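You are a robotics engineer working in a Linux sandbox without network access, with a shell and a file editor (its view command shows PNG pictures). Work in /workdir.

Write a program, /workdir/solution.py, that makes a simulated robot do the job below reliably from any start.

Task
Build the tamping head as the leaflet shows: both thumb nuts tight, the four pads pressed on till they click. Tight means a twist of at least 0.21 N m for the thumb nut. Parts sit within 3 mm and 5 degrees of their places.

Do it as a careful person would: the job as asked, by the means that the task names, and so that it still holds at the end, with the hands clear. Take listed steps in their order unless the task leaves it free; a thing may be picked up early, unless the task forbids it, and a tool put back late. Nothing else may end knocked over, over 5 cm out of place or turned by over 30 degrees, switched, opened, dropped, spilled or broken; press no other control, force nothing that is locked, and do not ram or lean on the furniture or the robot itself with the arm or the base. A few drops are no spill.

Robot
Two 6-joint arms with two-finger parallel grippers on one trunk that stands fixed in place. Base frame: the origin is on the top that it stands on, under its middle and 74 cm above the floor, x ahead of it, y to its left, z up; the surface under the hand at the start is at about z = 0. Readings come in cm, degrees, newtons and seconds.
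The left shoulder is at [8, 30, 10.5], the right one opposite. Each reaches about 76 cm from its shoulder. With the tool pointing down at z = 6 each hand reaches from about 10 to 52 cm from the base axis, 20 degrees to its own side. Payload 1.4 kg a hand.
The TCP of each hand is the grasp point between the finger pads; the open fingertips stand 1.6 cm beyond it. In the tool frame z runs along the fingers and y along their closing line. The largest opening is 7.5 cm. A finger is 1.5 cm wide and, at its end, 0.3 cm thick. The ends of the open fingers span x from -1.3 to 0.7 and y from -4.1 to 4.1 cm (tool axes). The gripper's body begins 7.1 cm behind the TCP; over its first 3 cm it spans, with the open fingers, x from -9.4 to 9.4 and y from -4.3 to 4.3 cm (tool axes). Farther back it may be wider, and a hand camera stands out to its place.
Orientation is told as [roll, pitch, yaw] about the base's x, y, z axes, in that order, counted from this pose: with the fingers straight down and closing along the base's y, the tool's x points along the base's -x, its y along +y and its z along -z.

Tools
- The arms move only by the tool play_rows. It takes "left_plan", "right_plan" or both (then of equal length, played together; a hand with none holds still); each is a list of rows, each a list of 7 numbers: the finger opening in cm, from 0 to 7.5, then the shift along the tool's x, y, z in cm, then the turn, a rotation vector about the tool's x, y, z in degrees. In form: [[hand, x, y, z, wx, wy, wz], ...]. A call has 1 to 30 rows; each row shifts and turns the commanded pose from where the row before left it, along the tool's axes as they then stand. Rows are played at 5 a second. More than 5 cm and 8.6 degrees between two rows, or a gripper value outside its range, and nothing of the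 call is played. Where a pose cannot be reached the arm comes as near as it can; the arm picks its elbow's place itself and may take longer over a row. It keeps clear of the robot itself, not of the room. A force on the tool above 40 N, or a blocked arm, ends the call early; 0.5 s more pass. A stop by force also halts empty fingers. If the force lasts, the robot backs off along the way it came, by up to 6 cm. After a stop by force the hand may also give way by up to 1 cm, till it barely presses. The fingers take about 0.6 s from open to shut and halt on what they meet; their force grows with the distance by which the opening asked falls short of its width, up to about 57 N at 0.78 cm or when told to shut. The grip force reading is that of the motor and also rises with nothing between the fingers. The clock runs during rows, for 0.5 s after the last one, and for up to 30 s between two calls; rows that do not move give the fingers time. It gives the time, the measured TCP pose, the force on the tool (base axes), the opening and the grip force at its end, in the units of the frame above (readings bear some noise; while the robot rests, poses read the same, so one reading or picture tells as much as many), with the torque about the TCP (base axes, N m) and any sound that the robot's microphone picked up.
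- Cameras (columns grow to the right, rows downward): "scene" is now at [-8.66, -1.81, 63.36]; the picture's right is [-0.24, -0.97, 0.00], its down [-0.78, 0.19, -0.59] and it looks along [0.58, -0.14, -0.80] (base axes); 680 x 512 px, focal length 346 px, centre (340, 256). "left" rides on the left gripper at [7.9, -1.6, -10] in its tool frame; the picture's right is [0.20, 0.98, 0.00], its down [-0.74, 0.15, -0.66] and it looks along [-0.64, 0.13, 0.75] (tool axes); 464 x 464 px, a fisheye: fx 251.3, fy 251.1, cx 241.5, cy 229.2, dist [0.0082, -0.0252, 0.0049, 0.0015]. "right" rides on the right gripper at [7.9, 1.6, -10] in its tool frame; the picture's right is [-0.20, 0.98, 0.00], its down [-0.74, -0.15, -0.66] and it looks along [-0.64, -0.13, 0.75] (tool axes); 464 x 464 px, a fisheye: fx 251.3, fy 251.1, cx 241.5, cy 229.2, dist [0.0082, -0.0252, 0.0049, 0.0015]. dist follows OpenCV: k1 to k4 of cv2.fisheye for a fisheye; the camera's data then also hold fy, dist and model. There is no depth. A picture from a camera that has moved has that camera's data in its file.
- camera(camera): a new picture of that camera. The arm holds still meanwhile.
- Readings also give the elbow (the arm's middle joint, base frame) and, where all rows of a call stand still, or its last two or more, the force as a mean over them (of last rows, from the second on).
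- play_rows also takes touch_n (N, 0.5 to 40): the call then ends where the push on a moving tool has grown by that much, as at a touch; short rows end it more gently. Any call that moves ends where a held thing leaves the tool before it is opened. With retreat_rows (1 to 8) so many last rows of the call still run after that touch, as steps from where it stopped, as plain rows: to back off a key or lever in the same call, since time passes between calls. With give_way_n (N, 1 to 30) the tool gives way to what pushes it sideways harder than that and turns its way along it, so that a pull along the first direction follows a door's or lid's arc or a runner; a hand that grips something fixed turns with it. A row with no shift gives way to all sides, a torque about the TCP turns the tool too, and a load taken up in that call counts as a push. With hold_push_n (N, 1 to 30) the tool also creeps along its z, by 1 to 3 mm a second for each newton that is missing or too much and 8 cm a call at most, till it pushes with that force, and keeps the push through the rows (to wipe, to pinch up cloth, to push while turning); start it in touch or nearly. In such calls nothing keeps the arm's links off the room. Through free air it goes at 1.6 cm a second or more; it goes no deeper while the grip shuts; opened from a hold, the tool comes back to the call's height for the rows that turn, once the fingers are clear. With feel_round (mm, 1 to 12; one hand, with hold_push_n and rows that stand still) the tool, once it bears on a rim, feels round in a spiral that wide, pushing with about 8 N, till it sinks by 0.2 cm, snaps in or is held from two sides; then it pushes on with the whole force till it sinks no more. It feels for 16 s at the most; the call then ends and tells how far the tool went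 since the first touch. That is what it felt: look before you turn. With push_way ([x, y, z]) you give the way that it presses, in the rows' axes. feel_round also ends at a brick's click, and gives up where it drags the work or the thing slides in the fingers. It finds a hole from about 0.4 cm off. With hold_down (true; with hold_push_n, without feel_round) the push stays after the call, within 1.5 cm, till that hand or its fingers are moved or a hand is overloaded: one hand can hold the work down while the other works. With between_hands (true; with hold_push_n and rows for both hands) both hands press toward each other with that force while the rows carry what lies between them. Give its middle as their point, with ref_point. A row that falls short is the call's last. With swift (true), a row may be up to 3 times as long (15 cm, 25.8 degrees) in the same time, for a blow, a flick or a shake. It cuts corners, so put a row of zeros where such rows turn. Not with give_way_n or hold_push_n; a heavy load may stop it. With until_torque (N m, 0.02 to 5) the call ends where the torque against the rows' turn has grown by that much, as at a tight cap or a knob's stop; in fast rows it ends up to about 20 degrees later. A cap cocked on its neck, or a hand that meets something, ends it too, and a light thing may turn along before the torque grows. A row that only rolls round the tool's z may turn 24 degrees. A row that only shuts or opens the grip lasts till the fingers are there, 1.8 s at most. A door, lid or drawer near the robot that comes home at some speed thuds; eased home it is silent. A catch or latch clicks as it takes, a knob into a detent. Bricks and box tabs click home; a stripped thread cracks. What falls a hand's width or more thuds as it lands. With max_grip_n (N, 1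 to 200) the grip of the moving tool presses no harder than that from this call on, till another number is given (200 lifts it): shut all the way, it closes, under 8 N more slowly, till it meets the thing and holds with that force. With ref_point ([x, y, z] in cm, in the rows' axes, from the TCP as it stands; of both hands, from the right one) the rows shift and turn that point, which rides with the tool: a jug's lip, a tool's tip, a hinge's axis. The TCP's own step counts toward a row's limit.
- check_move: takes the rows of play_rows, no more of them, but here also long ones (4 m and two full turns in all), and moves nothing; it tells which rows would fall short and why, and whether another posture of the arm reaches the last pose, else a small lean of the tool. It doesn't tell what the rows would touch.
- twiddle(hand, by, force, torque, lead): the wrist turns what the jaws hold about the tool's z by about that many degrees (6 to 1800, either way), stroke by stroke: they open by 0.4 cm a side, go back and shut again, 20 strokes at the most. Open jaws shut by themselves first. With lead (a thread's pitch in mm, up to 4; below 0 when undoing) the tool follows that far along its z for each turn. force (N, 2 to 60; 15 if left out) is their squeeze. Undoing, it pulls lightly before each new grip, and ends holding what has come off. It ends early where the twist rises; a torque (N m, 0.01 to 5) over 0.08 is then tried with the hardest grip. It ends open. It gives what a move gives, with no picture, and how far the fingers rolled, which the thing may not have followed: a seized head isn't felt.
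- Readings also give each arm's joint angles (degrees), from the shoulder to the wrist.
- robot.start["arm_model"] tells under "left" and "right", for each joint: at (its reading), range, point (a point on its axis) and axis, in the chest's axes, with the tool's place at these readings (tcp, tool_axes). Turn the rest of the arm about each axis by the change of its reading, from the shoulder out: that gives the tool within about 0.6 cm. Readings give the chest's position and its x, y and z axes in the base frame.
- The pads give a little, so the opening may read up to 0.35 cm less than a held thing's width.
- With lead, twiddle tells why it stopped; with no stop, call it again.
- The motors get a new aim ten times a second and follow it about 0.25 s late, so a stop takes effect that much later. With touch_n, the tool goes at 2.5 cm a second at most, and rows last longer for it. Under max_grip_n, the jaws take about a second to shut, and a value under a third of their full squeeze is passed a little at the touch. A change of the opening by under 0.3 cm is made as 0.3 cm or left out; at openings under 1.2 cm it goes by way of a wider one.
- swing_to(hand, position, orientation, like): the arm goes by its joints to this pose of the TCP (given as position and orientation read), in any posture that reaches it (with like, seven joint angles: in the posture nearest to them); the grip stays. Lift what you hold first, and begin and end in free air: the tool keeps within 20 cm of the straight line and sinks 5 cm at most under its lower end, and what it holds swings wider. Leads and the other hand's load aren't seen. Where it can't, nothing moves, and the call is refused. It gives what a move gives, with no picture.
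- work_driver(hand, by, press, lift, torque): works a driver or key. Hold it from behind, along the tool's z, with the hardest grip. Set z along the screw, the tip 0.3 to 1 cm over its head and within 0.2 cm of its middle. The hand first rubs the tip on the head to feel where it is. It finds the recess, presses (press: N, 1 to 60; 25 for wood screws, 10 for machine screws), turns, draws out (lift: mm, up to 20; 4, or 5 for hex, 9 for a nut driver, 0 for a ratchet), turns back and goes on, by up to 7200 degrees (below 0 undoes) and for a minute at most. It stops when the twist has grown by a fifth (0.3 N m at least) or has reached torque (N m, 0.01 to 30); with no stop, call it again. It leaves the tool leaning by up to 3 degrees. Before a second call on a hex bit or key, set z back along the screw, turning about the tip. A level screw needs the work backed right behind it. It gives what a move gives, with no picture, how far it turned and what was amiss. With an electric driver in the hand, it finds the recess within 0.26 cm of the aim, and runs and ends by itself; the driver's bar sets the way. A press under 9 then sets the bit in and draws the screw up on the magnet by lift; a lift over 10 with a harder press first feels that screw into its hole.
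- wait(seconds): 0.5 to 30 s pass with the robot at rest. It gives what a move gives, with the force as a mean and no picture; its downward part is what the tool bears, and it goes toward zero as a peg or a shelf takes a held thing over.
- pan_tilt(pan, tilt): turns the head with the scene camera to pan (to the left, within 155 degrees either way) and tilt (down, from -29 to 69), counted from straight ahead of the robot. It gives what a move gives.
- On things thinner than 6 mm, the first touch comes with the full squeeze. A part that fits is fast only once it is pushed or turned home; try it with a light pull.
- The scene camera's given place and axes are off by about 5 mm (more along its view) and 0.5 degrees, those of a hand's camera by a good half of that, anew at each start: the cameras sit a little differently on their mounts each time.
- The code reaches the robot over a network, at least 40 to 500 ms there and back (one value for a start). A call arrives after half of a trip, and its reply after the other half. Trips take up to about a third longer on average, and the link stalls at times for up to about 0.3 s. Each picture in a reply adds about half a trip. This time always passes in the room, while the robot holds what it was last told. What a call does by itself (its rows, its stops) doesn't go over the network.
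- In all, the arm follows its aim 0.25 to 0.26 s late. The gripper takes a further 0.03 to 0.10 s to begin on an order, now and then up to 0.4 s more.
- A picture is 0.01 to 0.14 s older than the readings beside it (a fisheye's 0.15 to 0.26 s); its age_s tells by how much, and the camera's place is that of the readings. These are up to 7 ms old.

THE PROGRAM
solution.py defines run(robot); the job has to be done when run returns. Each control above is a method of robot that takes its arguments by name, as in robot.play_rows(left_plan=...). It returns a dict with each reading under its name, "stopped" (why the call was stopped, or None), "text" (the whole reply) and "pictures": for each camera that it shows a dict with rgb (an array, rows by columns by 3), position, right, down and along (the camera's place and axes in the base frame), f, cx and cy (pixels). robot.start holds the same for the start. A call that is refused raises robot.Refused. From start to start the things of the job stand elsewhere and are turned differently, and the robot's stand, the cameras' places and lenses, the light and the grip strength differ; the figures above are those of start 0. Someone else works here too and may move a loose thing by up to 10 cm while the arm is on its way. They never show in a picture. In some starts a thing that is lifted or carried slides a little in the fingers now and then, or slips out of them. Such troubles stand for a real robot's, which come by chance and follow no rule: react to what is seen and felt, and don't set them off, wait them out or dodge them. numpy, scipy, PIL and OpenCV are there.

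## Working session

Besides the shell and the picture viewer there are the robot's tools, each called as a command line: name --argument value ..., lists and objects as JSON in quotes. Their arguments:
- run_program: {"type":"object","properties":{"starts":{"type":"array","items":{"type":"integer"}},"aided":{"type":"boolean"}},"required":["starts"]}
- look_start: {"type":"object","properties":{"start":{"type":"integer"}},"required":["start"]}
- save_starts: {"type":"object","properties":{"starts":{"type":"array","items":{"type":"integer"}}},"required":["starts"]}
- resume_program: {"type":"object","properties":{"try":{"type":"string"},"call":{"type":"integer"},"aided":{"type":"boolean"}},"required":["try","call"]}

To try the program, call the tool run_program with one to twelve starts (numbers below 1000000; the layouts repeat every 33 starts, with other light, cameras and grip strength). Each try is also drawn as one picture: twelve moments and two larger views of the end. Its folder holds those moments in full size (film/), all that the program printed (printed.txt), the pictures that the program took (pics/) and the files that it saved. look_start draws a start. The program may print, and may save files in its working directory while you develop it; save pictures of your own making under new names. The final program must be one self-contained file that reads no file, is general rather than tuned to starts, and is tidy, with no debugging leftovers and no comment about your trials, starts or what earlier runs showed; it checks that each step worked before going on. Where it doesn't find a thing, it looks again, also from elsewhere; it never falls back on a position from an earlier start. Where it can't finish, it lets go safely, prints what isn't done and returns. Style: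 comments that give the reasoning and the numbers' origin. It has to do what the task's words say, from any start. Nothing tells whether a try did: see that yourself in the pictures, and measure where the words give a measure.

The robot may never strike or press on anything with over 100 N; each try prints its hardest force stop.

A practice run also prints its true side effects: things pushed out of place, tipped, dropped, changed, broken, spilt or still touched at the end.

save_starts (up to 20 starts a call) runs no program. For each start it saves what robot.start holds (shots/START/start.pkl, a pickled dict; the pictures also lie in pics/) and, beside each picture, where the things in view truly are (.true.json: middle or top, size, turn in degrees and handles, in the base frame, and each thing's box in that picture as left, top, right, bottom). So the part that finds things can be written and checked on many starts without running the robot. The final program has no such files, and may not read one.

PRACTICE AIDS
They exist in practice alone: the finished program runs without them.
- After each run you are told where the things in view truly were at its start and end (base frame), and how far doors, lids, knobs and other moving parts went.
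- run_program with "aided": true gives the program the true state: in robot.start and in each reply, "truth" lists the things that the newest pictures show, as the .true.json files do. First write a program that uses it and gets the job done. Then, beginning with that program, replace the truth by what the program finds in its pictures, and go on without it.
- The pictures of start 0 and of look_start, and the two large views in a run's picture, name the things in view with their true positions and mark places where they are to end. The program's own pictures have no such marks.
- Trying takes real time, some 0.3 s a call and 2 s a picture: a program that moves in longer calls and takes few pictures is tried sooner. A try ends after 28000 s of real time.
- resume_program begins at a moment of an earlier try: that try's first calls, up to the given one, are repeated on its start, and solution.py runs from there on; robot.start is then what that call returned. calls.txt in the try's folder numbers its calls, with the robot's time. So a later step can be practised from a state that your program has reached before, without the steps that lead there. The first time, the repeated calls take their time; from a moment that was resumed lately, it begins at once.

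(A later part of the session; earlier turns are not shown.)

```bash
cd /workdir && sed -n 900,1330p solution.py
```

```text
            return np.zeros(6)
        middle = self.linkage.place(joints) @ self.held.frame @ np.r_[self.held.kind.balls[:, :3].mean(0), 1]
        return -self.linkage.levers(joints, middle[..., :3])[..., 2] * self.held.kind.weight / 100

    def error(self, joints, errors=None):
        errors = self.errors if errors is None else errors
        return errors[..., :6] + errors[..., 6:12] * (self.linkage.loads(joints) + self.burden(joints) - USUAL_LOADS)

    @property
    def pull(self):
        """For each joint, the way it was last pulled, from -1 to 1."""
        return np.clip((self.command - self.reading) / 0.15, -1, 1)

    @property
    def joints(self):
        return self.reading + self.error(self.reading) - SLACK * self.pull

    @property
    def tool(self):
        return self.linkage.place(self.joints)

    @property
    def mount(self):
        return self.stated_mount @ to_pose(self.errors[12:18])

    def trail(self, joints, way):
        """How far each joint trails its command while it turns that way. For way 0 it is the middle
        of the band in which friction holds the joint."""
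        loads, burden = self.linkage.loads(joints), self.burden(joints)
        width = BAND + BAND_GROWTH * abs(loads + burden) + self.habit[1]
        return way * width - SAG * loads - burden / STIFFNESS + self.habit[0]

    def balls(self, joints, opening, held=None, stated=False):
        """Arm, hand and load as balls: centres for each posture, and radii."""
        linkage = self.stated if stated else self.linkage
        hand = hand_balls(opening, self.mount[:3, 3])
        if held is not None:
            hand = np.vstack([hand, np.c_[carry(held.frame, held.kind.balls[:, :3]), held.kind.balls[:, 3]]])
        centres, radii = arm_balls(linkage, joints)
        return np.concatenate([carry(linkage.place(joints), hand[:, :3]), centres], -2), np.r_[hand[:, 3], radii]

    def anchor(self):
        """Rows count from the commanded pose, which no reading tells and which drifts; a swing sets it."""
        command = np.clip(self.reading + self.trail(self.reading, 0), *self.linkage.limits)
        tool = self.stated.place(command)
        orientation = Rotation.from_matrix(tool[:3, :3] @ DOWN).as_euler('xyz', degrees=True)
        try:
            reply = self.robot.swing_to(hand=self.side, position=tool[:3, 3].tolist(), orientation=orientation.tolist())
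        except self.robot.Refused:  # as when the arm is close to the robot itself
            self.adrift = True
            return
        self.command, self.adrift = command, False
        self.read(reply)

    def play(self, commands, **options):
        """Plays joint commands, one a row or split where that is too long. Tells whether all were played."""
        if np.isnan(commands).any():
            raise Trouble('a move is out of reach')
        if self.adrift:
            self.anchor()
        path = [self.command]
        for command in commands:
            ends = np.array([path[-1], np.clip(command, *self.linkage.limits)])
            for count in itertools.count(1):
                tools = self.linkage.place(np.linspace(*ends, count + 1))
                steps = to_step(inv(tools[:-1]) @ tools[1:])
                if length(steps[:, :3]).max() < 4 and length(steps[:, 3:]).max() < 8.3:
                    break
            path.extend(np.linspace(*ends, count + 1)[1:])
        tools = self.linkage.place(np.array(path))
        rows = np.c_[np.full(len(path) - 1, self.opening), to_step(inv(tools[:-1]) @ tools[1:])]
        for first in range(0, len(rows), 30):
            try:
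                reply = self.robot.play_rows(**{self.side + '_plan': rows[first:first + 30].tolist()}, **options)
            except self.robot.Refused as refusal:
                raise Trouble(f'a move was refused ({refusal})') from refusal
            self.command = path[min(first + 30, len(rows))]
            self.read(reply)
            if reply['stopped'] or 'out of reach' in reply['text']:
                self.anchor()  # a stop leaves the command some degrees off what is read
                return False
        return True

    def lead(self, path):
        """Commands that lead each joint by what it trails. A joint that need not move is left be."""
        at, command, commands = self.joints, self.command, []
        way = np.zeros(6)
        for goal in path:
            moves = (abs(goal - at) > 0.12) | ((goal - at) * way > 0)
            way, at = np.where(moves, np.sign(goal - at), way), np.where(moves, goal, at)
            reading = goal - self.error(goal - self.errors[:6]) + way * SLACK
            command = np.where(moves, reading + self.trail(reading, way), command)
            commands.append(command)
        return commands

    def steady(self, commands, free=True, **options):
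        """Plays commands and lets the arm come to rest. The robot takes up a small change of the
        command only along with a larger one, so the shoulder's is stirred within its friction.
        A free move, one that touches nothing, shows how far the joints trail."""
        before, last = self.reading, commands[-1]
        recent = last - [self.command, *commands][max(len(commands) - 3, 0)]
        down = recent[1] > 0 if abs(recent[1]) > 1 else last[1] > (before + self.trail(before, 0))[1]
        if len(commands) > 3 and recent[1]:
            down = recent[1] > 0
        stirred = last - SHOULDER * (0.6 if down else -0.6)
        done = self.play([*commands, stirred, last, stirred, last], **options)
        if done and free:
            way = np.sign(recent) * ((self.reading - before) * np.sign(recent) > 0.15) * (abs(recent) > 0.05)
            surprise = np.clip(self.command - self.reading - self.trail(self.reading, way), -0.5, 0.5)
            self.habit = np.clip(self.habit + 0.25 * surprise * (abs(way), way), [[-0.6], [-0.2]], 0.6)
        return done

    def follow(self, path, **options):
        return self.steady(self.lead(path), **options)

    def line(self, goal, pace, start=None):
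        """Postures along the straight line to a tool pose, pace cm (or twice as many degrees) apart."""
        start = self.tool if start is None else start
        step = to_step(inv(start) @ goal)
        count = int(max(length(step[:3]), length(step[3:]) / 2) / pace) + 1
        path = self.linkage.solve(np.array([start @ to_pose(step * (i + 1) / count) for i in range(count)]))
        if self.linkage.leeway(path - self.errors[:6]).min() < 0.5:
            raise Trouble('a straight move is out of reach')
        return path

    def glide(self, goal, pace=1.0, **options):
        return self.follow(self.line(goal, pace), **options)

    def landing(self, goal, point, joints, span):
        """The turns of the shoulder and the wrist that take a point of the tool from where a posture
        has it to where the goal pose has it. With a span, the tool's yaw is brought right too."""
        tool = self.linkage.place(joints)
        spot = carry(tool, point)
        rates = np.radians(np.c_[self.linkage.levers(joints, spot), self.linkage.hinges(joints)[1][:, 2]]).T
        miss = np.r_[carry(goal, point) - spot, np.radians(to_step(goal @ inv(tool))[5])]
        free = [1, 3, 4, 5] if span else [1, 3, 4]
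        change = np.zeros(6)
        change[free] = np.linalg.solve(rates[:len(free), free], miss[:len(free)])
        aside = rates[:, 3:] @ change[3:] * (1, 1, 1, span)
        return change, length(aside)

    def settle(self, goal, point, height, within=0.05, span=0.0):
        """Stops a height above a tool pose, so that lowering by the shoulder alone, with the other
        joints held by their friction, lands a point of the tool within so much of its place.
        The heavy joints move in jerks, so the wrist makes up for their small errors."""
        posture = self.linkage.solve(goal)
        if self.linkage.leeway(posture - self.errors[:6]) < 1:
            raise Trouble('a place is out of reach')
        hover = self.linkage.swung_up(posture, carry(goal, point), height)
        if abs(hover - self.joints).max() > 2.5 and not self.glide(self.linkage.place(hover), 0.7):
            raise Trouble('the way to a place is barred')
        elbow = 1.2 if posture[2] > self.linkage.straight + 30 else 3.0  # it wanders when nearly straight
        for number in range(8):
            off = posture - self.joints
            coarse = np.where(abs(off) > (0.35, np.inf, elbow, np.inf, np.inf, np.inf if span else 1.5), off, 0)
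            change, miss = self.landing(goal, point, self.joints + SHOULDER * off + coarse, span)
            sink = change[1] + hover[1] - self.joints[1]  # what the shoulder lacks of the hovering height
            change = coarse + np.where(abs(change) > 0.05, change, 0)
            change[1] = sink if abs(sink) > 0.55 else 0
            if miss < within and not change[:3].any():
                return
            if miss > 1.0 and number > 2:
                raise Trouble('something holds the hand back')
            self.steady([self.nudged(change)] * 2)

    def nudged(self, change):
        """The command for a small change of the joints; it errs on the short side. Pitch joints that
        are to stay get the middle of their bands, where a jolt does not shift them."""
        way = np.sign(change)
        lag = np.maximum((self.command - self.reading) * way, self.trail(self.reading, 0.85 * way) * way)
        rest = np.where(PITCH, self.reading + self.trail(self.reading, 0), self.command)
        return np.where(way, self.reading + change + way * lag + SLACK * (way - self.pull), rest)

    def lower(self, point, z, **options):
        """Lowers (or raises) a point of the tool to a height by the shoulder alone."""
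        spot = carry(self.tool, point)
        change = self.linkage.swung_up(self.joints, spot, z - spot[2]) - self.joints
        rest = self.nudged(np.zeros(6))
        start = np.where(SHOULDER, self.reading + self.trail(self.reading, np.sign(change)), rest)
        return self.steady([rest, *np.linspace(start, start + change, 2 + int(abs(z - spot[2]) / 0.3))], **options)

    def pressing(self):
        """By how many degrees the shoulder lags on its way down, beyond what friction explains."""
        return (self.command - self.reading - self.trail(self.reading, 1))[1]

    def relax(self):
        """Takes the push off the joints without moving them."""
        self.play([self.reading + self.trail(self.reading, 0)] * 2)

    def set_opening(self, opening, **options):
        self.opening = opening
        self.play([self.nudged(np.zeros(6))] * (6 if opening == 0 else 2), **options)

    def bearing(self, point, force):
        """The command that makes the tool, as it stands, bear with a force on a point."""
        lag = self.linkage.levers(self.joints, point) @ force / 100 / STIFFNESS
        return self.reading + lag + self.trail(self.reading, np.clip(lag / 0.5, -1, 1))


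# ---------------------------------------------------------------------------- calibration

def finger_outline(side, opening):
    """The fingers' edges as the hand's camera sees them against the mat, on the tool's plane x = 0.4."""
    near = [(3.17, -2.91), (3.48, 0.16), (3.71, 1.35), (3.95, 1.7), (4.08, 1.52), (4.45, -0.56), (4.55, -1.07),
            (5.32, -2.92)]
    far = [(-5.37, -2.71), (-4.66, -1.0), (-4.16, 1.77), (-3.87, 1.57), (-3.69, 1.27), (-3.18, 0.17), (-2.63, -1.91),
           (-2.42, -2.81)]
    edges = []
    for corners in near, far:
        points = np.c_[np.full(8, 0.4), corners]
        points[:, 1] -= np.sign(points[:, 1]) * (WIDE_OPEN - opening) / 2
        edges += [straight(a, b, np.cross(X, unit(b - a)), DARK, 0.2) for a, b in zip(points, points[1:])]
    mirror = (1, 1, 1) if side == 'right' else (1, -1, 1)
    return np.vstack(edges) * np.r_[mirror * 3, 1, 1, 1]


# What the arm's model leaves unexplained from one posture to the next, as a step of the camera.
UNEXPLAINED = deviations(0.05, 0.05, 0.05, 0.12, 0.12, 0.12)


class SeeingArm(Arm):
    """An arm that learns its errors, and where the manifold stands for it, with a Kalman filter."""

    def __init__(self, robot, side):
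        self.state = np.zeros(6 + len(ARM_SPREAD))  # a step of the manifold, then the arm's errors
        self.spread = deviations(*[1e-3] * 6, *ARM_SPREAD)
        self.manifold = None
        self.calibrated = False
        super().__init__(robot, side, self.state[6:])

    def look(self):
        view = View(self.robot.camera(camera=self.side)['pictures'][self.side])
        view.frame = self.tool @ self.mount
        view.blockers = self.in_the_way()
        return view

    def in_the_way(self):
        return [solid.at(self.tool) for solid in finger_solids(self.gap) + [PALM]]

    def loosen(self, distance, angle):
        """The manifold may have slid on the mat by about so much."""
        self.spread[:6, :6] += deviations(distance, distance, 0, 0, 0, angle)

    def rates(self, frame, in_hand=False):
        """How a thing seems to step, in its own frame, with each unknown of the arm."""
        errors = np.eye(len(ARM_SPREAD)) * 1e-3
        joints = self.joints + self.error(self.reading, errors) * (not in_hand)
        footings = np.array([self.footing(self.errors + error * (not in_hand)) for error in errors])
        mounts = self.mount @ np.array([to_pose(error[12:18]) for error in errors])
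        cameras = footings @ self.stated.place(joints) @ mounts
        return np.c_[np.zeros((6, 6)), to_step(inv(frame) @ self.tool @ self.mount @ inv(cameras) @ frame).T / 1e-3]

    def doubt(self, frame, rates, in_hand=False):
        """The covariance of where a thing seems to be."""
        camera = inv(frame) @ self.tool @ self.mount
        lever = to_step(camera @ np.array([to_pose(step) for step in np.eye(6) * 1e-3]) @ inv(camera)).T / 1e-3
        return rates @ self.spread @ rates.T + lever @ UNEXPLAINED @ lever.T * (0.1 if in_hand else 1)

    def learn(self, expected, fit, rates, doubt):
        gain = self.spread @ rates.T @ np.linalg.inv(doubt)
        self.state += gain @ to_step(inv(expected) @ fit.frame)
        self.spread -= gain @ (doubt - fit.covariance) @ gain.T
        self.spread = (self.spread + self.spread.T) / 2
        self.manifold = self.manifold @ to_pose(self.state[:6])
        self.state[:6] = 0
        self.linkage = self.stated.moved(self.footing(self.errors))

    def sight_fingers(self, view):
        """The open fingers in the picture tell how the camera sits on the hand."""
        tool, blockers, view.blockers = self.tool, view.blockers, []
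        rates = self.rates(tool, True)
        doubt = self.doubt(tool, rates, True) + deviations(0.04, 0.03, 0.04, 0.3, 0.3, 0.3)
        fit = view.find(tool, lambda eye: finger_outline(self.side, self.gap), doubt)
        view.blockers = blockers
        if fit.good(0.6):
            self.learn(tool, fit, rates, doubt)
            view.frame = self.tool @ self.mount
        return fit.good(0.6)

    def sight_manifold(self, view, outlines):
        """Learns from the manifold in the picture, by the one of its outlines that fits best.
        Returns its pose as seen from this posture, or None."""
        rates = self.rates(self.manifold)
        rates[:, :6] = np.eye(6)
        spread = self.spread.copy()
        for distance, angle, share in (0.02, 0.04, 0.5), (0.7, 2, 0.55):  # it may have been nudged
            self.loosen(distance, angle)
            doubt = self.doubt(self.manifold, rates)
            fit = max((view.find(self.manifold, outline, doubt) for outline in outlines), key=lambda fit: fit.surplus)
            if fit.good(share, 35):
                break
        else:
            self.spread = spread
            return None
        seen = inv(view.frame) @ fit.frame
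        self.learn(self.manifold, fit, rates, doubt)
        view.frame = self.tool @ self.mount
        return view.frame @ seen

    def sight(self, view, frame, outline, spread, in_hand=False):
        """Fits a thing that lies within spread of frame."""
        return view.find(frame, outline, spread + self.doubt(frame, self.rates(frame, in_hand), in_hand))



# ---------------------------------------------------------------------------- planning

# The camera mast stands on a round foot at the origin and leans back to the head; these are the
# sizes by which the robot keeps clear of it. Each arm has a base plate.
MAST = [Solid(drum(5.3, 0, 6.2, -0.15)), Solid(box((-2.9, 2.9), (-2.1, 2.1), (0, 10.3))),
        Solid(np.vstack([drum(2.05, 9, 10, -0.1), drum(2.05, 51, 52, -14.8)]))]
ROBOT = MAST + [Solid(drum(9, 50, 72, -15))] + [Solid(box((3, 10.6), (19.4 * s, 40.6 * s), (0, 0.6))) for s in (1, -1)]
TUCKED = np.array([0, -60, 122, 76, 90, 0.0])  # the hand drawn in over its shoulder
STOWED = np.array([0, -25, 55, 70, 90, 0.0])  # the hand as high as the head, so that it hides nothing of the mat
RAISED = np.array([0, -12, 78, 70, 90, 0.0])  # the hand about 30 cm ahead of its shoulder and as high
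ROOMY = 4.0  # cm; more clearance than this is not told apart
LEANS = np.array([*range(-170, 51, 10), 55, 60, 64, 67, *range(70, 181, 10)])  # of the hand from a part's axis


def clearance(balls, solids, floor=0.0):
    """For each posture, the least gap from its balls to the solids and to a floor."""
    centres, radii = balls
    gaps = np.minimum(centres[..., 2] - radii - floor, ROOMY)
    radii = np.broadcast_to(radii, centres.shape[:-1])
    lowest, highest = centres - radii[..., None] - ROOMY, centres + radii[..., None] + ROOMY
    least, most = lowest.reshape(-1, 3).min(0), highest.reshape(-1, 3).max(0)
    for solid in solids:
        low, high = solid.corners.min(0), solid.corners.max(0)
        if (most > low).all() and (least < high).all():
            near = ((highest > low) & (lowest < high)).all(-1)
            gaps[near] = np.minimum(gaps[near], solid.distance(centres[near]) - radii[near])
    return gaps.min(-1)


def room(arm, joints, balls, solids, floor, opening=WIDE_OPEN):
    """The clearance of an arm, also that of its hand and load from its own foot and upper arm."""
    centres, radii = balls
    gaps = clearance(balls, solids, floor)
    shoulder, elbow = np.moveaxis(arm.linkage.hinges(joints)[0][..., None, 1:3, :], -2, 0)
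    for start, end, radius in (arm.stated.points[0] * (1, 1, 0), shoulder, 5.5), (shoulder, elbow, 4.5):
        span, offsets = end - start, centres[..., :-ARM_BALLS, :] - start
        share = np.clip((offsets * span).sum(-1) / (span * span).sum(-1), 0, 1)
        gaps = np.minimum(gaps, (length(offsets - share[..., None] * span) - radius - radii[:-ARM_BALLS]).min(-1))
    # The robot judges its distance from the mast by the command, which may lead the joints by 0.5 cm.
    close = clearance(balls, MAST, -9) < ROOMY
    if close.any():
        reading = joints[close] - arm.error(joints[close])
        commanded = clearance(arm.balls(reading + arm.trail(reading, 0), opening, stated=True), MAST, -9) - 0.5
        gaps = np.array(gaps)
        gaps[close] = np.minimum(gaps[close], np.where(commanded < ROOMY - 1, commanded, ROOMY))
    return gaps


def foot(arm):
    return Solid(drum(6.0, 0, 16) + arm.stated.points[0] * (1, 1, 0))


def arm_solids(arm, joints):
    """An arm in a posture, as an obstacle for the other one."""
    centres, radii = arm.balls(joints, WIDE_OPEN, arm.held)
    corners = centres[:, None] + radii[:, None, None] * np.vstack([np.eye(3), -np.eye(3)]) * 1.2
    upper = np.vstack([corners[-ARM_BALLS:-6].reshape(-1, 3), foot(arm).corners[12:]])
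    return [Solid(piece.reshape(-1, 3)) for piece in (corners[:-ARM_BALLS], corners[-7:], upper)] + [foot(arm)]


def spins(kind):
    """The turns about the upright that leave a part as it is."""
    return pose(turns(Z, np.arange(0, 360, kind.symmetry or 10)))


def grips(kind, tilt=0):
    """Tool poses in a part's frame, by lean and by yaw. The hand may lean about the line along
    which its fingers close: their faces stay upright, and it reaches farther and higher.
    A steep lean brings the camera down among the things on the mat, unless the part is taken near its top."""
    leans = np.radians(LEANS)
    heights = np.minimum(4.2 + 8.4 * np.sin(leans) - 11.8 * np.cos(leans), kind.top - 0.25)
    heights = np.where((abs(LEANS) <= 70) & (heights > kind.grip), heights, kind.grip)
    places = np.outer(heights, Z)
    if kind is BARREL and not tilt:  # at the steepest lean that the camera allows, the fingers' ends add some reach
        places[LEANS == 67] -= 0.6 * X
    frame = kind.resting(tilt, 0, np.zeros(3))
    pinches = frame @ spins(kind) @ pose(turns(Y, -LEANS) @ DOWN, places)[:, None]
    pinches[..., 2, 3] = np.maximum(pinches[..., 2, 3], 1.05)  # the fingertips then end 0.2 cm over the mat
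    return inv(frame) @ pinches @ shift(*-PINCH)


def effort(arm, tools, lift, opening, solids, guided=True, lenient=False, mat=0.0):
    """How awkward each tool pose is, along with the one a lift above it; infinite where it won't do.
    The fingers have to close level and point downward. A guided part has to move straight up and down.
    A plan keeps a reserve for how a part will lie in the hand; the move itself is judged leniently."""
    costs = np.full(tools.shape[:-2], np.inf)
    level = (abs(tools[..., 2, 1]) < 0.1) & (tools[..., 2, 2] < -0.2)
    tools = tools[level]
    lifted = arm.linkage.solve(shift(z=lift) @ tools) if guided else arm.linkage.above(tools, lift)
    joints = np.stack([arm.linkage.solve(tools), lifted])
    leeway = arm.linkage.leeway(joints - arm.errors[:6]).min(0)
    gaps = np.full(leeway.shape, -np.inf)
    reached = leeway > (1.5 if lenient else 5 if guided else 3)
    if reached.any():
        balls = arm.balls(joints[:, reached], opening)
        floor = mat + np.where(balls[1] < 1.5, -1.2, -0.3)  # the fingertips may come down to the mat
        gaps[reached] = room(arm, joints[:, reached], balls, solids, floor, opening).min(0)
    cost = (np.maximum(16 - leeway, 0) / 8) ** 2 + (np.maximum(1.3 - gaps, 0) / 0.5) ** 2
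    cost += (joints[0, :, 5] / 150) ** 2 + ((joints[0, :, 4] - 90) / 60) ** 2
    cost += (np.maximum(joints[0, :, 0] - 65, 0) / 12) ** 2  # across its chest the robot may balk
    costs[level] = np.where(gaps > (-0.2 if lenient else 0.15), cost, np.inf)
    return costs


def grasping(arm, part, solids):
    """By lean and yaw, the effort of a grasp of a part. Far out, an arm may take the mat to be 0.5 cm off level."""
    mat = carry(part.frame, part.kind.corners)[:, 2].min()
    return effort(arm, part.frame @ grips(part.kind, part.tilt), LIFT, narrow(part.kind), solids, False, mat=mat)


def off_axis(cameras, points):
    """For each camera pose, how many degrees off its axis the outermost of some points lies."""
    return np.degrees(np.arccos(unit(carry(inv(cameras), points))[..., 2])).max(-1)


def overlook(arm, tool, solids):
    """A posture about straight above a tool pose, with the hand and its load over all loose parts, and
    with the mat under that pose well within the picture."""
    changes = box(range(-44, 1, 2), range(-15, 31, 5), range(-25, 46, 5))
    joints = arm.linkage.solve(tool) + np.insert(changes, [0, 3, 3], 0, 1)
    balls, tools = arm.balls(joints, WIDE_OPEN, arm.held), arm.linkage.place(joints)
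    cost = length(tools[:, :3, 3] - tool[:3, 3] - 8 * Z) + length(to_step(inv(tool) @ tools)[:, 3:]) / 8
    cost += np.maximum(off_axis(tools @ arm.mount, [tool[:3, 3] * (1, 1, 0)]) - 33, 0) / 2
    cost += 4 * np.maximum(2.5 - room(arm, joints, balls, solids, 7.5), 0)
    return joints[np.argmin(cost + 9 * np.maximum(4 - arm.linkage.leeway(joints), 0))]
```

```bash
cd /workdir && sed -n 1330,1840p solution.py
```

```text
def route(arm, goal, solids):
    """Postures that lead to a goal posture with room to spare, and high over the parts on a long way."""
    start = arm.joints

    def lifted(joints):
        return [joints] + [joints + (hub - joints) * share * (PITCH if share < 1 else [0, 1, 1, 1, 1, 1])
                           for hub in (RAISED, TUCKED) for share in (0.25, 0.5, 0.75, 1)]

    def duration(stops):
        return abs(np.diff(stops, axis=0) * (1.5, 1.5, 1, 0.7, 0.5, 0.4)).max(1).sum()

    def judge(stops):
        """By how much a way is roomier than wanted, whether it will do at a pinch, and its postures."""
        path = np.vstack([np.linspace(a, b, int(duration([a, b]) / 3) + 2)[1:] for a, b in zip(stops, stops[1:])
                          if duration([a, b]) > 0] or [goal[None]])
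        postures = np.vstack([start, path])
        centres, radii = arm.balls(postures, arm.opening, arm.held)
        gaps = room(arm, postures, (centres, radii), solids, -3, arm.opening)
        heights = (centres[..., 2] - radii).min(1)
        # Near its ends the way may be as tight and as low as they are.
        ways = [length(centres[:, 0] - centres[end, 0]) for end in (0, -1)]
        wanted = np.minimum.reduce([gaps[0] + 0.25 * ways[0], gaps[-1] + 0.25 * ways[1], 0 * gaps + 3.2])
        high = np.minimum.reduce([heights[0] + 0.4 * ways[0] - 1.5, heights[-1] + 0.4 * ways[1] - 1.5, 0 * gaps + 11])
        least = np.minimum.reduce([gaps[0] + 0.06 * ways[0], gaps[-1] + 0.06 * ways[1], 0 * gaps + 1.2]) - 0.2
        will_do = (gaps > least).all() and heights.min() > min(*heights[[0, -1]], 3) - 0.3
        return will_do, min((gaps - wanted).min() + 0.2, (heights - high).min()), path

    best, draws = (False, -np.inf), np.random.default_rng(0)
    tries = [np.array([start, up, down, goal]) for up in lifted(start) for down in lifted(goal)]
    for stops in sorted(tries, key=duration):
        best = max(best, (*judge(stops), stops), key=lambda entry: entry[:2])
        if best[0] and best[1] >= 0:
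            return best[2]
    # A tight corner: the best way so far gets a further stop near each end, and its stops are shifted at random.
    stops = np.insert(best[3], [1, 3], 0.7 * best[3][[0, 3]] + 0.3 * best[3][[1, 2]], 0)
    best = (*best[:3], stops)
    low, high = arm.linkage.low + (5, 15, 20, 5, 30, 6), arm.linkage.high - (5, 5, 25, 5, 30, 6)
    for number in range(400):
        stops = best[3].copy()
        stops[draws.integers(1, 5)] += draws.normal(0, (1, 1, 1.5, 1.5, 1.5, 2)) * draws.choice([1.5, 4, 10])
        stops[1:-1] = np.clip(stops[1:-1], low, high)
        best = max(best, (*judge(stops), stops), key=lambda entry: entry[:2])
        if best[0] and (best[1] >= 0 or number > 100):
            return best[2]
    raise Trouble(f'there is no clear way for the {arm.side} arm')


def lookouts(arm, points, solids, count, distances):
    """Postures, unlike each other, from which the hand's camera sees all the points, with ample room."""
    draws = np.random.default_rng(0).uniform(-1, 1, (6000, 6))
    joints = (0, 25, 70, 55, 90, 0) + draws * (25, 50, 55, 28, 35, 105)
    joints[:, 0] += arm.linkage.swivel_to(points.mean(0))
    cameras = arm.linkage.place(joints) @ arm.mount
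    off, away = off_axis(cameras, points), length(cameras[:, :3, 3] - points.mean(0))
    steep = (cameras[:, 2, 3] - points[:, 2].mean()) / away
    cost = np.maximum(off - 38, 0) / 3 + abs(away - np.clip(away, *distances)) / 4 + np.maximum(0.6 - steep, 0) * 12
    order = [i for i in np.argsort(cost)[:600] if off[i] < 50]
    if not order:
        return []
    gaps = room(arm, joints[order], arm.balls(joints[order], WIDE_OPEN), solids, 8)
    order = np.array(order, int)[(gaps >= ROOMY) & (arm.linkage.leeway(joints[order]) > 4)]
    if not len(order):
        return []
    joints, cost = joints[order], cost[order]
    chosen = [np.argmin(cost + off[order] / 20)]
    while len(chosen) < min(count, len(joints)):
        apart = length((joints[:, None] - joints[chosen]) * (1, 1.5, 1.5, 1.5, 1.2, 0.6)).min(1)
        chosen.append(np.argmax(apart - 20 * cost))
    return joints[chosen]


# ---------------------------------------------------------------------------- the bench

PARTS = {BARREL: 4, ROD: 4, PLATE: 1, NUT: 2, PAD: 4}
FURNITURE = {LEAFLET: 1, CARTON: 3, HOLDER: 1}
# How far the arms are swung outward (at first they are only drawn up), and the head's pans and tilts.
SURVEY = [(None, [(0, 50), (-45, 60), (45, 60)]), (-20, [(-80, 60), (80, 60)]), (40, [(-30, 45), (30, 45)])]
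NOOKS = [(42, 45, 0), (15, 48, 0), (-2, 12, 0), (50, 14, 0), (24, 14, 0)]  # where a hand looks, on its own side
SURE = 0.8  # a thing in plain sight scores about 1, and look-alikes stay under this
# Till a nut pushes it home, the plate may hang wedged on a stud, by 2 degrees, with its other end on a barrel.
HANGS = [pose(turns(Y, angle), 0.37 * Z) for angle in (2, -2)]


def standing(thing, doubt):
    """The covariance, in its own frame, of a thing that rests on the mat."""
    yaw = doubt * (2.5 if thing.kind.symmetry else 12 if thing.tilt % 180 else 0.01)
    turn = np.kron(np.eye(2), thing.frame[:3, :3])
    return turn.T @ deviations(doubt, doubt, 0.06, 0.1, 0.1, yaw) @ turn


def levelled(frame, tilt=0, z=None):
    """The frame with its y axis level and its z axis at just this tilt."""
    turn = turns(Z, heading(frame[:3, 1]) - 90) @ turns(Y, tilt)
    return pose(turn, (*frame[:2, 3], frame[2, 3] if z is None else z))


def attitudes(part):
    """The part as it might rest at its site."""
    return [Thing(part.kind, part.kind.resting(tilt, yaw, part.site)) for tilt in part.kind.tilts
            for yaw in (range(0, 360, 30) if tilt % 180 else [0])]


def stock(sightings, wanted, least, known):
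    """The likeliest things among sightings from several views, each at the mean of its places."""
    things = []
    for score, thing in sorted(sightings, key=lambda sighting: -sighting[0]):
        if score < least or sum(other.kind is thing.kind for other in things) >= wanted.get(thing.kind, 0):
            continue
        twins = [other.place for other_score, other in sightings
                 if (other.kind, other.tilt) == (thing.kind, thing.tilt) and other_score > 0.9 * score
                 and length(other.place - thing.place) < 3]
        thing = Thing(thing.kind, pose(thing.frame[:3, :3], np.mean(twins, 0)))
        if not any(clash(thing, other) for other in things + known):
            things.append(thing)
    return things


class Bench:
    """What stands where, and how the arms get about between it."""

    def __init__(self, robot):
        self.robot = robot
        self.arms = [SeeingArm(robot, side) for side in ('left', 'right')]
        self.furniture = []
        self.loose = []  # parts on the mat
        self.fitted = []  # parts on the manifold, in its frame
        self.stood = []  # places where parts have been taken from the mat
        self.slipped = []  # places over which parts have left a hand, not yet looked at
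        self.ghosts = []  # parts that were not where they were thought to be
        self.mislaid = False  # whether a part has gone from where it was known to be

    def other(self, arm):
        return self.arms[arm is self.arms[0]]

    def ready_arms(self):
        return [arm for arm in self.arms if arm.calibrated]

    def parts(self, kind):
        return [thing for thing in self.loose if thing.kind is kind]

    def work(self):
        return [Thing(MANIFOLD, np.eye(4))] + self.fitted

    def work_solids(self, arm, *without):
        work = [] if arm.manifold is None else self.work()
        return [solid for thing in work if thing not in without for solid in thing.solids(arm.manifold)]

    def loose_solids(self, *without):
        return [solid for thing in self.loose if thing not in without for solid in thing.solids()]

    def fixtures(self, arm, *without):
        """All that is in an arm's way, but for the moving links of the other one."""
        return (self.loose_solids(*without) + self.work_solids(arm, *without) + ROBOT + [foot(self.other(arm))]
                + [solid for thing in self.furniture if thing not in without for solid in thing.solids()])

    def obstacles(self, arm):
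        other = self.other(arm)
        return self.fixtures(arm) + arm_solids(other, other.joints)

    # ---- getting about

    def travel(self, arm, goal):
        if not arm.follow(route(arm, goal, self.obstacles(arm))):
            raise Trouble(f'the {arm.side} arm was stopped on its way')

    def park(self, arm, outward=15, solids=()):
        """Stows an arm, swung about so far outward as the room allows."""
        shoulder = arm.linkage.points[0]
        postures = np.tile(STOWED, (25, 1))
        postures[:, 0] = arm.joints[0]
        if outward is not None:
            postures[:, 0] = arm.linkage.swivel_to(shoulder + turns(Z, np.sign(shoulder[1]) * outward) @ X)
        aside = np.arange(-12, 13) * 7.5
        postures[:, 0] += aside
        gaps = clearance(arm.balls(postures, WIDE_OPEN, arm.held), self.obstacles(arm) + list(solids))
        goal = postures[np.argmax(gaps - abs(aside) / 100)]
        if abs(goal - arm.joints).max() > 6:
            self.travel(arm, goal)

    def make_room(self, arm, joints):
        """Parks the other arm where it leaves room for a posture of this one."""
        self.park(self.other(arm), solids=arm_solids(arm, joints))

    # ---- looking from the head

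    def lacking(self):
        """How many parts of each kind are neither fitted nor in a hand."""
        placed = self.fitted + [arm.held for arm in self.arms if arm.held]
        return {kind: count - sum(thing.kind is kind for thing in placed) for kind, count in PARTS.items()}

    def unfound(self):
        return [kind for kind, count in self.lacking().items() if count > len(self.parts(kind))]

    def strike_off(self, part):
        self.loose.remove(part)
        self.ghosts.append(part)
        self.mislaid = True

    def head_view(self, pan, tilt):
        self.robot.pan_tilt(pan=pan, tilt=tilt)
        view = View(self.robot.camera(camera='scene')['pictures']['scene'])
        view.blockers = MAST
        return view

    def survey(self):
        """Finds the loose parts, and the first time all else. Where one is missed, the arms may have hidden it."""
        first, sightings, self.mislaid = self.arms[0].manifold is None, [], False
        kinds = [kind for kind, count in self.lacking().items() if count] + ([MANIFOLD, *FURNITURE] if first else [])
        for outward, looks in SURVEY:
            for arm in self.arms:
                self.park(arm, outward)
            for pan, tilt in looks:
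                view = self.head_view(pan, tilt)
                view.blockers = MAST + ([] if first else self.work_solids(self.arms[0]))
                sightings += [(score - 0.1 * sum(clash(thing, ghost) for ghost in self.ghosts), thing)
                              for score, thing in spot(view, kinds, (35, 0), 65)]
            if first:  # the leaflet faces the robot from beyond the parts
                sightings = [(score, thing) for score, thing in sightings
                             if thing.kind is not LEAFLET or inv(thing.frame)[1, 3] < -25]
                self.furniture = stock(sightings, FURNITURE, 0.6, [])
                for manifold in stock(sightings, {MANIFOLD: 1}, SURE, []):
                    for arm in self.arms:
                        arm.manifold = manifold.frame
            if self.arms[0].manifold is not None:
                known = self.furniture + [Thing(MANIFOLD, self.arms[0].manifold)]
                self.loose = stock(sightings, self.lacking(), SURE if looks is not SURVEY[-1][1] else 0.4, known)
                if not self.unfound() and any(thing.kind is LEAFLET for thing in self.furniture):
                    return
        if self.arms[0].manifold is None:
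            raise Trouble('the manifold is nowhere to be seen')

    def find_manifold(self):
        """Someone may have moved it by up to 10 cm. Both arms then have to look at it anew."""
        for arm in self.arms:
            self.park(arm)
        was = self.arms[0].manifold
        view = self.head_view(float(heading(was[:3, 3] + 15 * X)), 52)
        fits = [view.find(was, joint_outline(self.work()), deviations(distance, distance, 0.4, 0.5, 0.5, 2 * distance))
                for distance in (1.5, 4.5)]
        best = max(fits, key=lambda fit: fit.share)
        for arm in self.arms:
            arm.calibrated = False
            if best.good(0.4):
                arm.manifold = levelled(best.frame, z=0)

    # ---- looking from a hand

    def calibrate(self, arm):
        """Shows the manifold to the hand's camera from unlike postures, to learn the arm's errors."""
        arm.loosen(1.0, 1.8)
        arm.opening = WIDE_OPEN
        ends = carry(arm.manifold, box((-15.5, 15.5), [0], [DECK]))
        self.park(self.other(arm))
        fingers, seen = False, 0
        for joints in lookouts(arm, ends, self.obstacles(arm), 7, (15, 28)):
            self.travel(arm, joints)
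            view = arm.look()
            fingers = fingers or arm.sight_fingers(view)
            seen += self.sight_work(arm, view) is not None
        arm.calibrated = fingers and seen >= 4

    def sight_work(self, arm, view):
        view.blockers = arm.in_the_way() + self.loose_solids() + (arm.held.solids(arm.tool) if arm.held else [])
        works, kinds = [self.work()], [thing.kind for thing in self.fitted]
        for hang in HANGS if PLATE in kinds and kinds.count(NUT) < 2 else []:
            works.append([Thing(PLATE, thing.frame @ hang) if thing.kind is PLATE else thing for thing in self.work()])
        return arm.sight_manifold(view, [joint_outline(work) for work in works])

    def refine(self, arm, view, thing, doubt):
        """Finds just where and how a thing rests on the mat. Tells whether it is there, or None if out of sight."""
        view.blockers = (arm.in_the_way() + self.loose_solids(thing) + self.work_solids(arm) + MAST
                         + (arm.held.solids(arm.tool) if arm.held else []))
        if len(view.visible(thing.frame, thing.outline)) < 22:
            return None
        fit, tilt = arm.sight(view, thing.frame, thing.outline, standing(thing, doubt)), thing.tilt
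        if thing.kind is PLATE:  # its bushes repeat, so the outline may have caught on the wrong ones
            trials = [arm.sight(view, fit.frame @ shift(x), thing.outline, standing(thing, 0.3)) for x in (-6, 6)]
            fit = max([fit] + [trial for trial in trials if trial.good(0.45)], key=lambda trial: trial.surplus)
        # It may rest in another way. A fallen part has to fit far better, as one that stands can look much like it.
        least = max(fit.share + (0.05 if tilt else 0.15), 0.72 if fit.good(0.45) else 0.62)
        for other in attitudes(thing) if thing.kind.fallen and least < 1 else []:
            trial = arm.sight(view, other.frame, other.outline, standing(other, 1.0))
            if trial.good(least, 30):
                fit, tilt, least = trial, other.tilt, trial.share + (0 if other.tilt else 0.15)
        if fit.good(0.45):
            thing.frame, thing.doubt = levelled(fit.frame, tilt), 0.4
        return fit.good(0.45)

    def look_around(self, arm, place):
        """Brings the parts around a place up to date, as someone may have moved one. Returns those
        that should be in sight and are not."""
        view = arm.look()
        for thing in self.furniture:
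            if thing.kind.outline and thing.solids()[0].distance(place) < 10:
                self.refine(arm, view, thing, thing.doubt)
        around = sorted((thing for thing in self.loose if length((thing.place - place)[:2]) < 15),
                        key=lambda thing: length(thing.place - place))
        gone = [thing for thing in around if self.refine(arm, view, thing, thing.doubt) is False]
        kinds = {thing.kind for thing in gone} | set(self.unfound())
        view.blockers = arm.in_the_way() + self.work_solids(arm) + MAST
        for score, seen in spot(view, kinds, place, 32) if kinds else []:
            known = [thing for thing in self.loose + self.furniture if thing not in gone]
            known.append(Thing(MANIFOLD, arm.manifold))
            if score < 0.4 or any(clash(seen, thing) for thing in known) or not self.refine(arm, view, seen, 0.5):
                continue
            was = [thing for thing in gone if thing.kind is seen.kind]
            if was:
                thing = min(was, key=lambda thing: length(thing.place - seen.place))
                thing.frame = seen.frame
                gone.remove(thing)
            elif seen.kind in self.unfound():
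                self.loose.append(seen)
        return gone

    def visit(self, place):
        """Looks around a place from on high. Parts that are missed there are struck off."""
        arm = min(self.arms, key=lambda arm: length(arm.stated.points[0] - place) + 20 * (not arm.calibrated))
        self.park(self.other(arm))
        for joints in lookouts(arm, place + 9 * circle(4), self.obstacles(arm), 1, (20, 30)):
            self.travel(arm, joints)
            for thing in self.look_around(arm, place):
                self.strike_off(thing)
        self.park(arm)

    def search(self, kind):
        """Looks for the parts of a kind where one has slipped, then from the head, and then from the hands."""
        while self.slipped:
            self.visit(self.slipped.pop())
            self.mislaid = bool(self.unfound())
        if self.mislaid or not self.parts(kind):
            self.survey()
        nooks = [np.array(nook) * (1, side, 1) for nook in NOOKS for side in (1, -1)]
        for place in [ghost.site for ghost in self.ghosts[-1:]] + nooks:
            if kind in self.unfound():
                self.visit(place)
        if not self.parts(kind):
            raise Trouble(f'no {kind.name} is to be seen')


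# ---------------------------------------------------------------------------- handling a part

SOCKET = 1.0  # how deep a pad sits on its rod
# How high over its seat a part first meets what it goes onto.
ENTRY = {BARREL: SPIGOT_TOP - DECK, ROD: BARREL_TOP - SPIGOT_TOP, PLATE: ROD_TOP - BARREL_TOP,
         NUT: STUD_TOP - PLATE_TOP, PAD: SOCKET}
HOVER = 1.6  # cm over the entry at which a part arrives; a long move ends within 1 cm
LIFT = 3.5  # cm over a grasp at which the open fingertips are clear of the part
GRIP = 50  # N
SHOVE = 4.0  # cm; a thing that is not part of the job may end up to 5 cm out of its place
RELAY = 5.0  # the effort that setting a part down and taking it anew counts for
# The camera sees a seat best when the hand leans by 10 degrees.
LEAN_COST = np.where((LEANS < -30) | (LEANS > 40), np.inf, ((LEANS - 10) / 20) ** 2)


def wide(kind):
    return min(kind.width + 2.6, WIDE_OPEN)


def narrow(kind):
    return kind.width + 1.5


def likeliest(misses):
    """Where to try next, given the offsets that did not go in. The pictures are good to some 0.15 cm,
    and the tightest fit, that of the plate, takes 0.13 cm."""
    steps = np.arange(-0.6, 0.61, 0.03)
    offsets = box(steps, steps, [0])
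    chance = np.exp(-0.5 * (length(offsets) / 0.16) ** 2)
    for miss in misses:
        chance *= 1 - 0.9 * np.exp(-(length(offsets - miss) / 0.15) ** 4)
    return offsets[cv2.GaussianBlur(chance.reshape(len(steps), -1), (0, 0), 2.5).argmax()]


class Handling(Bench):
    """Takes parts, carries them and puts them down."""

    def __init__(self, robot):
        super().__init__(robot)
        self.setbacks = []  # arm, lean and place of each try that failed
        self.attempt = None  # the same for the try that is under way
        self.latitude = SHOVE  # how far the piston holder may still be moved

    # ---- choosing

    def wariness(self, arm, place):
        """By lean, what failed tries at a place add to the effort."""
        return sum((1.0 + 4 * (np.arange(len(LEANS)) == lean) for who, lean, where in self.setbacks
                    if who is arm and length(where - place) < 2.5), np.zeros(len(LEANS)))

    def picking(self, arm, part):
        """By lean and yaw, the effort of taking a part off the mat or putting it there."""
        tools, solids = part.frame @ grips(part.kind, part.tilt), self.fixtures(arm, part)
        costs = grasping(arm, part, solids)
        will_do = costs < np.inf
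        eyes = (tools[will_do] @ arm.mount)[:, :3, 3] + LIFT * Z
        costs[will_do] += 6 * hidden(solids, carry(part.frame, part.kind.grip * Z), eyes, 0.6)
        return costs + self.wariness(arm, part.place)[:, None]

    def placing(self, arm, kind, seat):
        """By lean, the effort of putting a part on a seat. It may lie a few degrees off in the hand."""
        frame = arm.manifold @ seat
        costs = effort(arm, frame @ grips(kind), ENTRY[kind] + HOVER, narrow(kind), self.fixtures(arm))
        return costs.min(1) + LEAN_COST + self.wariness(arm, frame[:3, 3])

    def spots(self, kind, count, tilt=0):
        """Free places for a part. What lies between the robot, the manifold and the parts is surely bench."""
        arm = self.arms[0]
        corners = np.vstack([solid.corners for solid in ROBOT[-2:] + MAST[:1] + self.work_solids(arm)] + self.stood)
        bench = Solid(np.vstack([corners * (1, 1, 0) + z * Z for z in (-9, 9)]))
        places = box(range(8, 50, 2), range(-40, 41, 2), [0])
        yaws = np.arange(0, 360 if tilt else max(kind.symmetry, 1), 15)
        frames = kind.resting(tilt, yaws, places[:, None]).reshape(-1, 4, 4)
        balls = carry(frames, kind.balls[:, :3]), kind.balls[:, 3]
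        gaps = clearance(balls, self.fixtures(arm) + [foot(arm)], -9)
        frames = frames[(gaps > min(3.5, 0.8 * gaps.max())) & (bench.distance(balls[0]).max(1) < 3)]
        return [Thing(kind, frame) for frame in np.random.default_rng(0).permutation(frames)[:count]]

    def cheapest(self, parts, targets):
        """The easiest move of one of the parts: its effort, the arm, the part, the lean and the target.
        Each target comes with an arm and that arm's efforts there, by lean."""
        picks = {arm: np.array([self.picking(arm, part).min(1) for part in parts]) for arm in self.ready_arms()}
        fallen, moves = np.array([part.tilt > 0 for part in parts]), [(np.inf,)]
        for arm, there, target in targets if parts else []:
            costs = picks[arm] + there + 0.3 * (abs(arm.joints - STOWED)[1:].max() < 6)
            if not isinstance(target, Thing):
                costs[fallen] = np.inf  # only a part that has stood on the mat lies true enough in the hand for a seat
            part, lean = np.unravel_index(np.argmin(costs), costs.shape)
            moves.append((costs[part, lean], arm, parts[part], lean, target))
        return min(moves, key=lambda move: move[0])

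    def relays(self, kind, tilt, targets):
        """Spots on the mat as targets; their efforts include that of going on from there to one of these."""
        relays = []
        for spot in self.spots(kind, 200 if tilt else 100, tilt):
            there = {arm: self.picking(arm, spot).min(1) for arm in self.ready_arms()}
            rest = min((there[arm] + costs).min() for arm, costs, _ in targets)
            relays += [(arm, costs + rest + RELAY, spot) for arm, costs in there.items()]
        return relays

    def onward(self, kind, seats):
        """The easiest move to a seat, or else to a spot on the mat from which the part can go on with the other
        arm or another lean. So close to the mat the hand can turn a part over by little more than a right
        angle, so a fallen one may first have to be laid on its side, the way round that suits."""
        parts = self.parts(kind)
        targets = [(arm, self.placing(arm, kind, seat), seat) for arm in self.ready_arms() for seat in seats]
        move = self.cheapest(parts, targets)
        if move[0] <= RELAY + 1:
            return move
        relays = self.relays(kind, 0, targets)
        if relays and any(part.tilt for part in parts):
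            relays += self.relays(kind, kind.tilts[1], relays)
        return self.cheapest(parts, targets + relays)

    def clearing(self, kind):
        """The easiest move that takes another part out of the way to one of this kind."""
        moves = [(np.inf,)]
        for arm, part in itertools.product(self.ready_arms(), self.parts(kind)):
            tools = (part.frame @ grips(kind, part.tilt)).reshape(-1, 4, 4)
            costs = grasping(arm, part, self.fixtures(arm, *self.loose))
            others = [thing for thing in self.loose if thing is not part]
            if others and costs.min() < np.inf == self.picking(arm, part).min():
                balls = arm.balls(arm.linkage.solve(tools[np.argmin(costs)]), narrow(kind))
                nearest = min(others, key=lambda thing: clearance(balls, thing.solids(), -9))
                spots = [spot for spot in self.spots(nearest.kind, 60) if length(spot.place - part.place) > 22]
                moves.append(self.cheapest([nearest], [(mover, self.picking(mover, spot).min(1), spot)
                                                       for mover in self.ready_arms() for spot in spots]))
        return min(moves, key=lambda move: move[0])

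    def shove(self, kind):
        """Slides the piston holder aside with the fingertips, if that clears the way to a part of this kind."""
        opening, pushes = 1.5, [(np.inf,)]
        leaning = pose(turns(Y, -LEANS) @ DOWN)[:, None] @ shift(*-PINCH)
        tips = (shift(0, -4.3, 1.1) @ spins(NUT) @ leaning).reshape(-1, 4, 4)  # beside the holder's middle
        holders = [thing for thing in self.furniture if thing.kind is HOLDER and self.latitude > 0.8]
        for holder, spin, arm, part in itertools.product(holders, spins(HOLDER), self.ready_arms(), self.parts(kind)):
            frame, solids = holder.frame @ spin, self.fixtures(arm, holder)
            moved = Thing(HOLDER, frame @ shift(y=self.latitude))
            if clearance((carry(moved.frame, HOLDER.balls[:, :3]), HOLDER.balls[:, 3]), solids, -9) > 0.5:
                costs = (effort(arm, frame @ tips, LIFT, opening, solids + holder.solids(), False)
                         + effort(arm, moved.frame @ shift(y=1.2) @ tips, LIFT, opening, solids, False))
                then = grasping(arm, part, solids + moved.solids())
                pushes.append((costs.min() + then.min(), arm, holder, moved, frame @ tips[np.argmin(costs)]))
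        cost, *push = min(pushes, key=lambda push: push[0])
        if cost == np.inf:
            return False
        arm, holder, moved, tool = push
        self.make_room(arm, arm.linkage.solve(tool))
        arm.opening = opening
        self.travel(arm, overlook(arm, tool, self.obstacles(arm)))
        was = holder.frame
        self.look_around(arm, holder.place)
        tool, moved.frame = (holder.frame @ inv(was) @ frame for frame in (tool, moved.frame))
        self.travel(arm, arm.linkage.above(tool, LIFT))
        arm.settle(tool, PINCH, 1.0, 0.2)
        arm.lower(PINCH, carry(tool, PINCH)[2])
        gap = clearance(arm.balls(arm.joints, opening), holder.solids(), -9)
        place, holder.frame, holder.doubt = holder.place, moved.frame, 1.0
        distance, self.latitude = self.latitude, 0
        arm.glide(shift(*(distance + gap) * moved.frame[:3, 1]) @ arm.tool, 0.4, free=False)
        self.rise(arm, LIFT)
        self.visit(holder.place)
        self.latitude = distance - length((holder.place - place)[:2])
        return True

    def plan(self, kind, seats):
        """The next move: an arm, a loose part, a lean, and a seat or a spot on the mat."""
        cost, *move = self.onward(kind, seats)
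        if cost == np.inf:  # from the head, a far part may seem 2 cm off
            for part in self.parts(kind):
```

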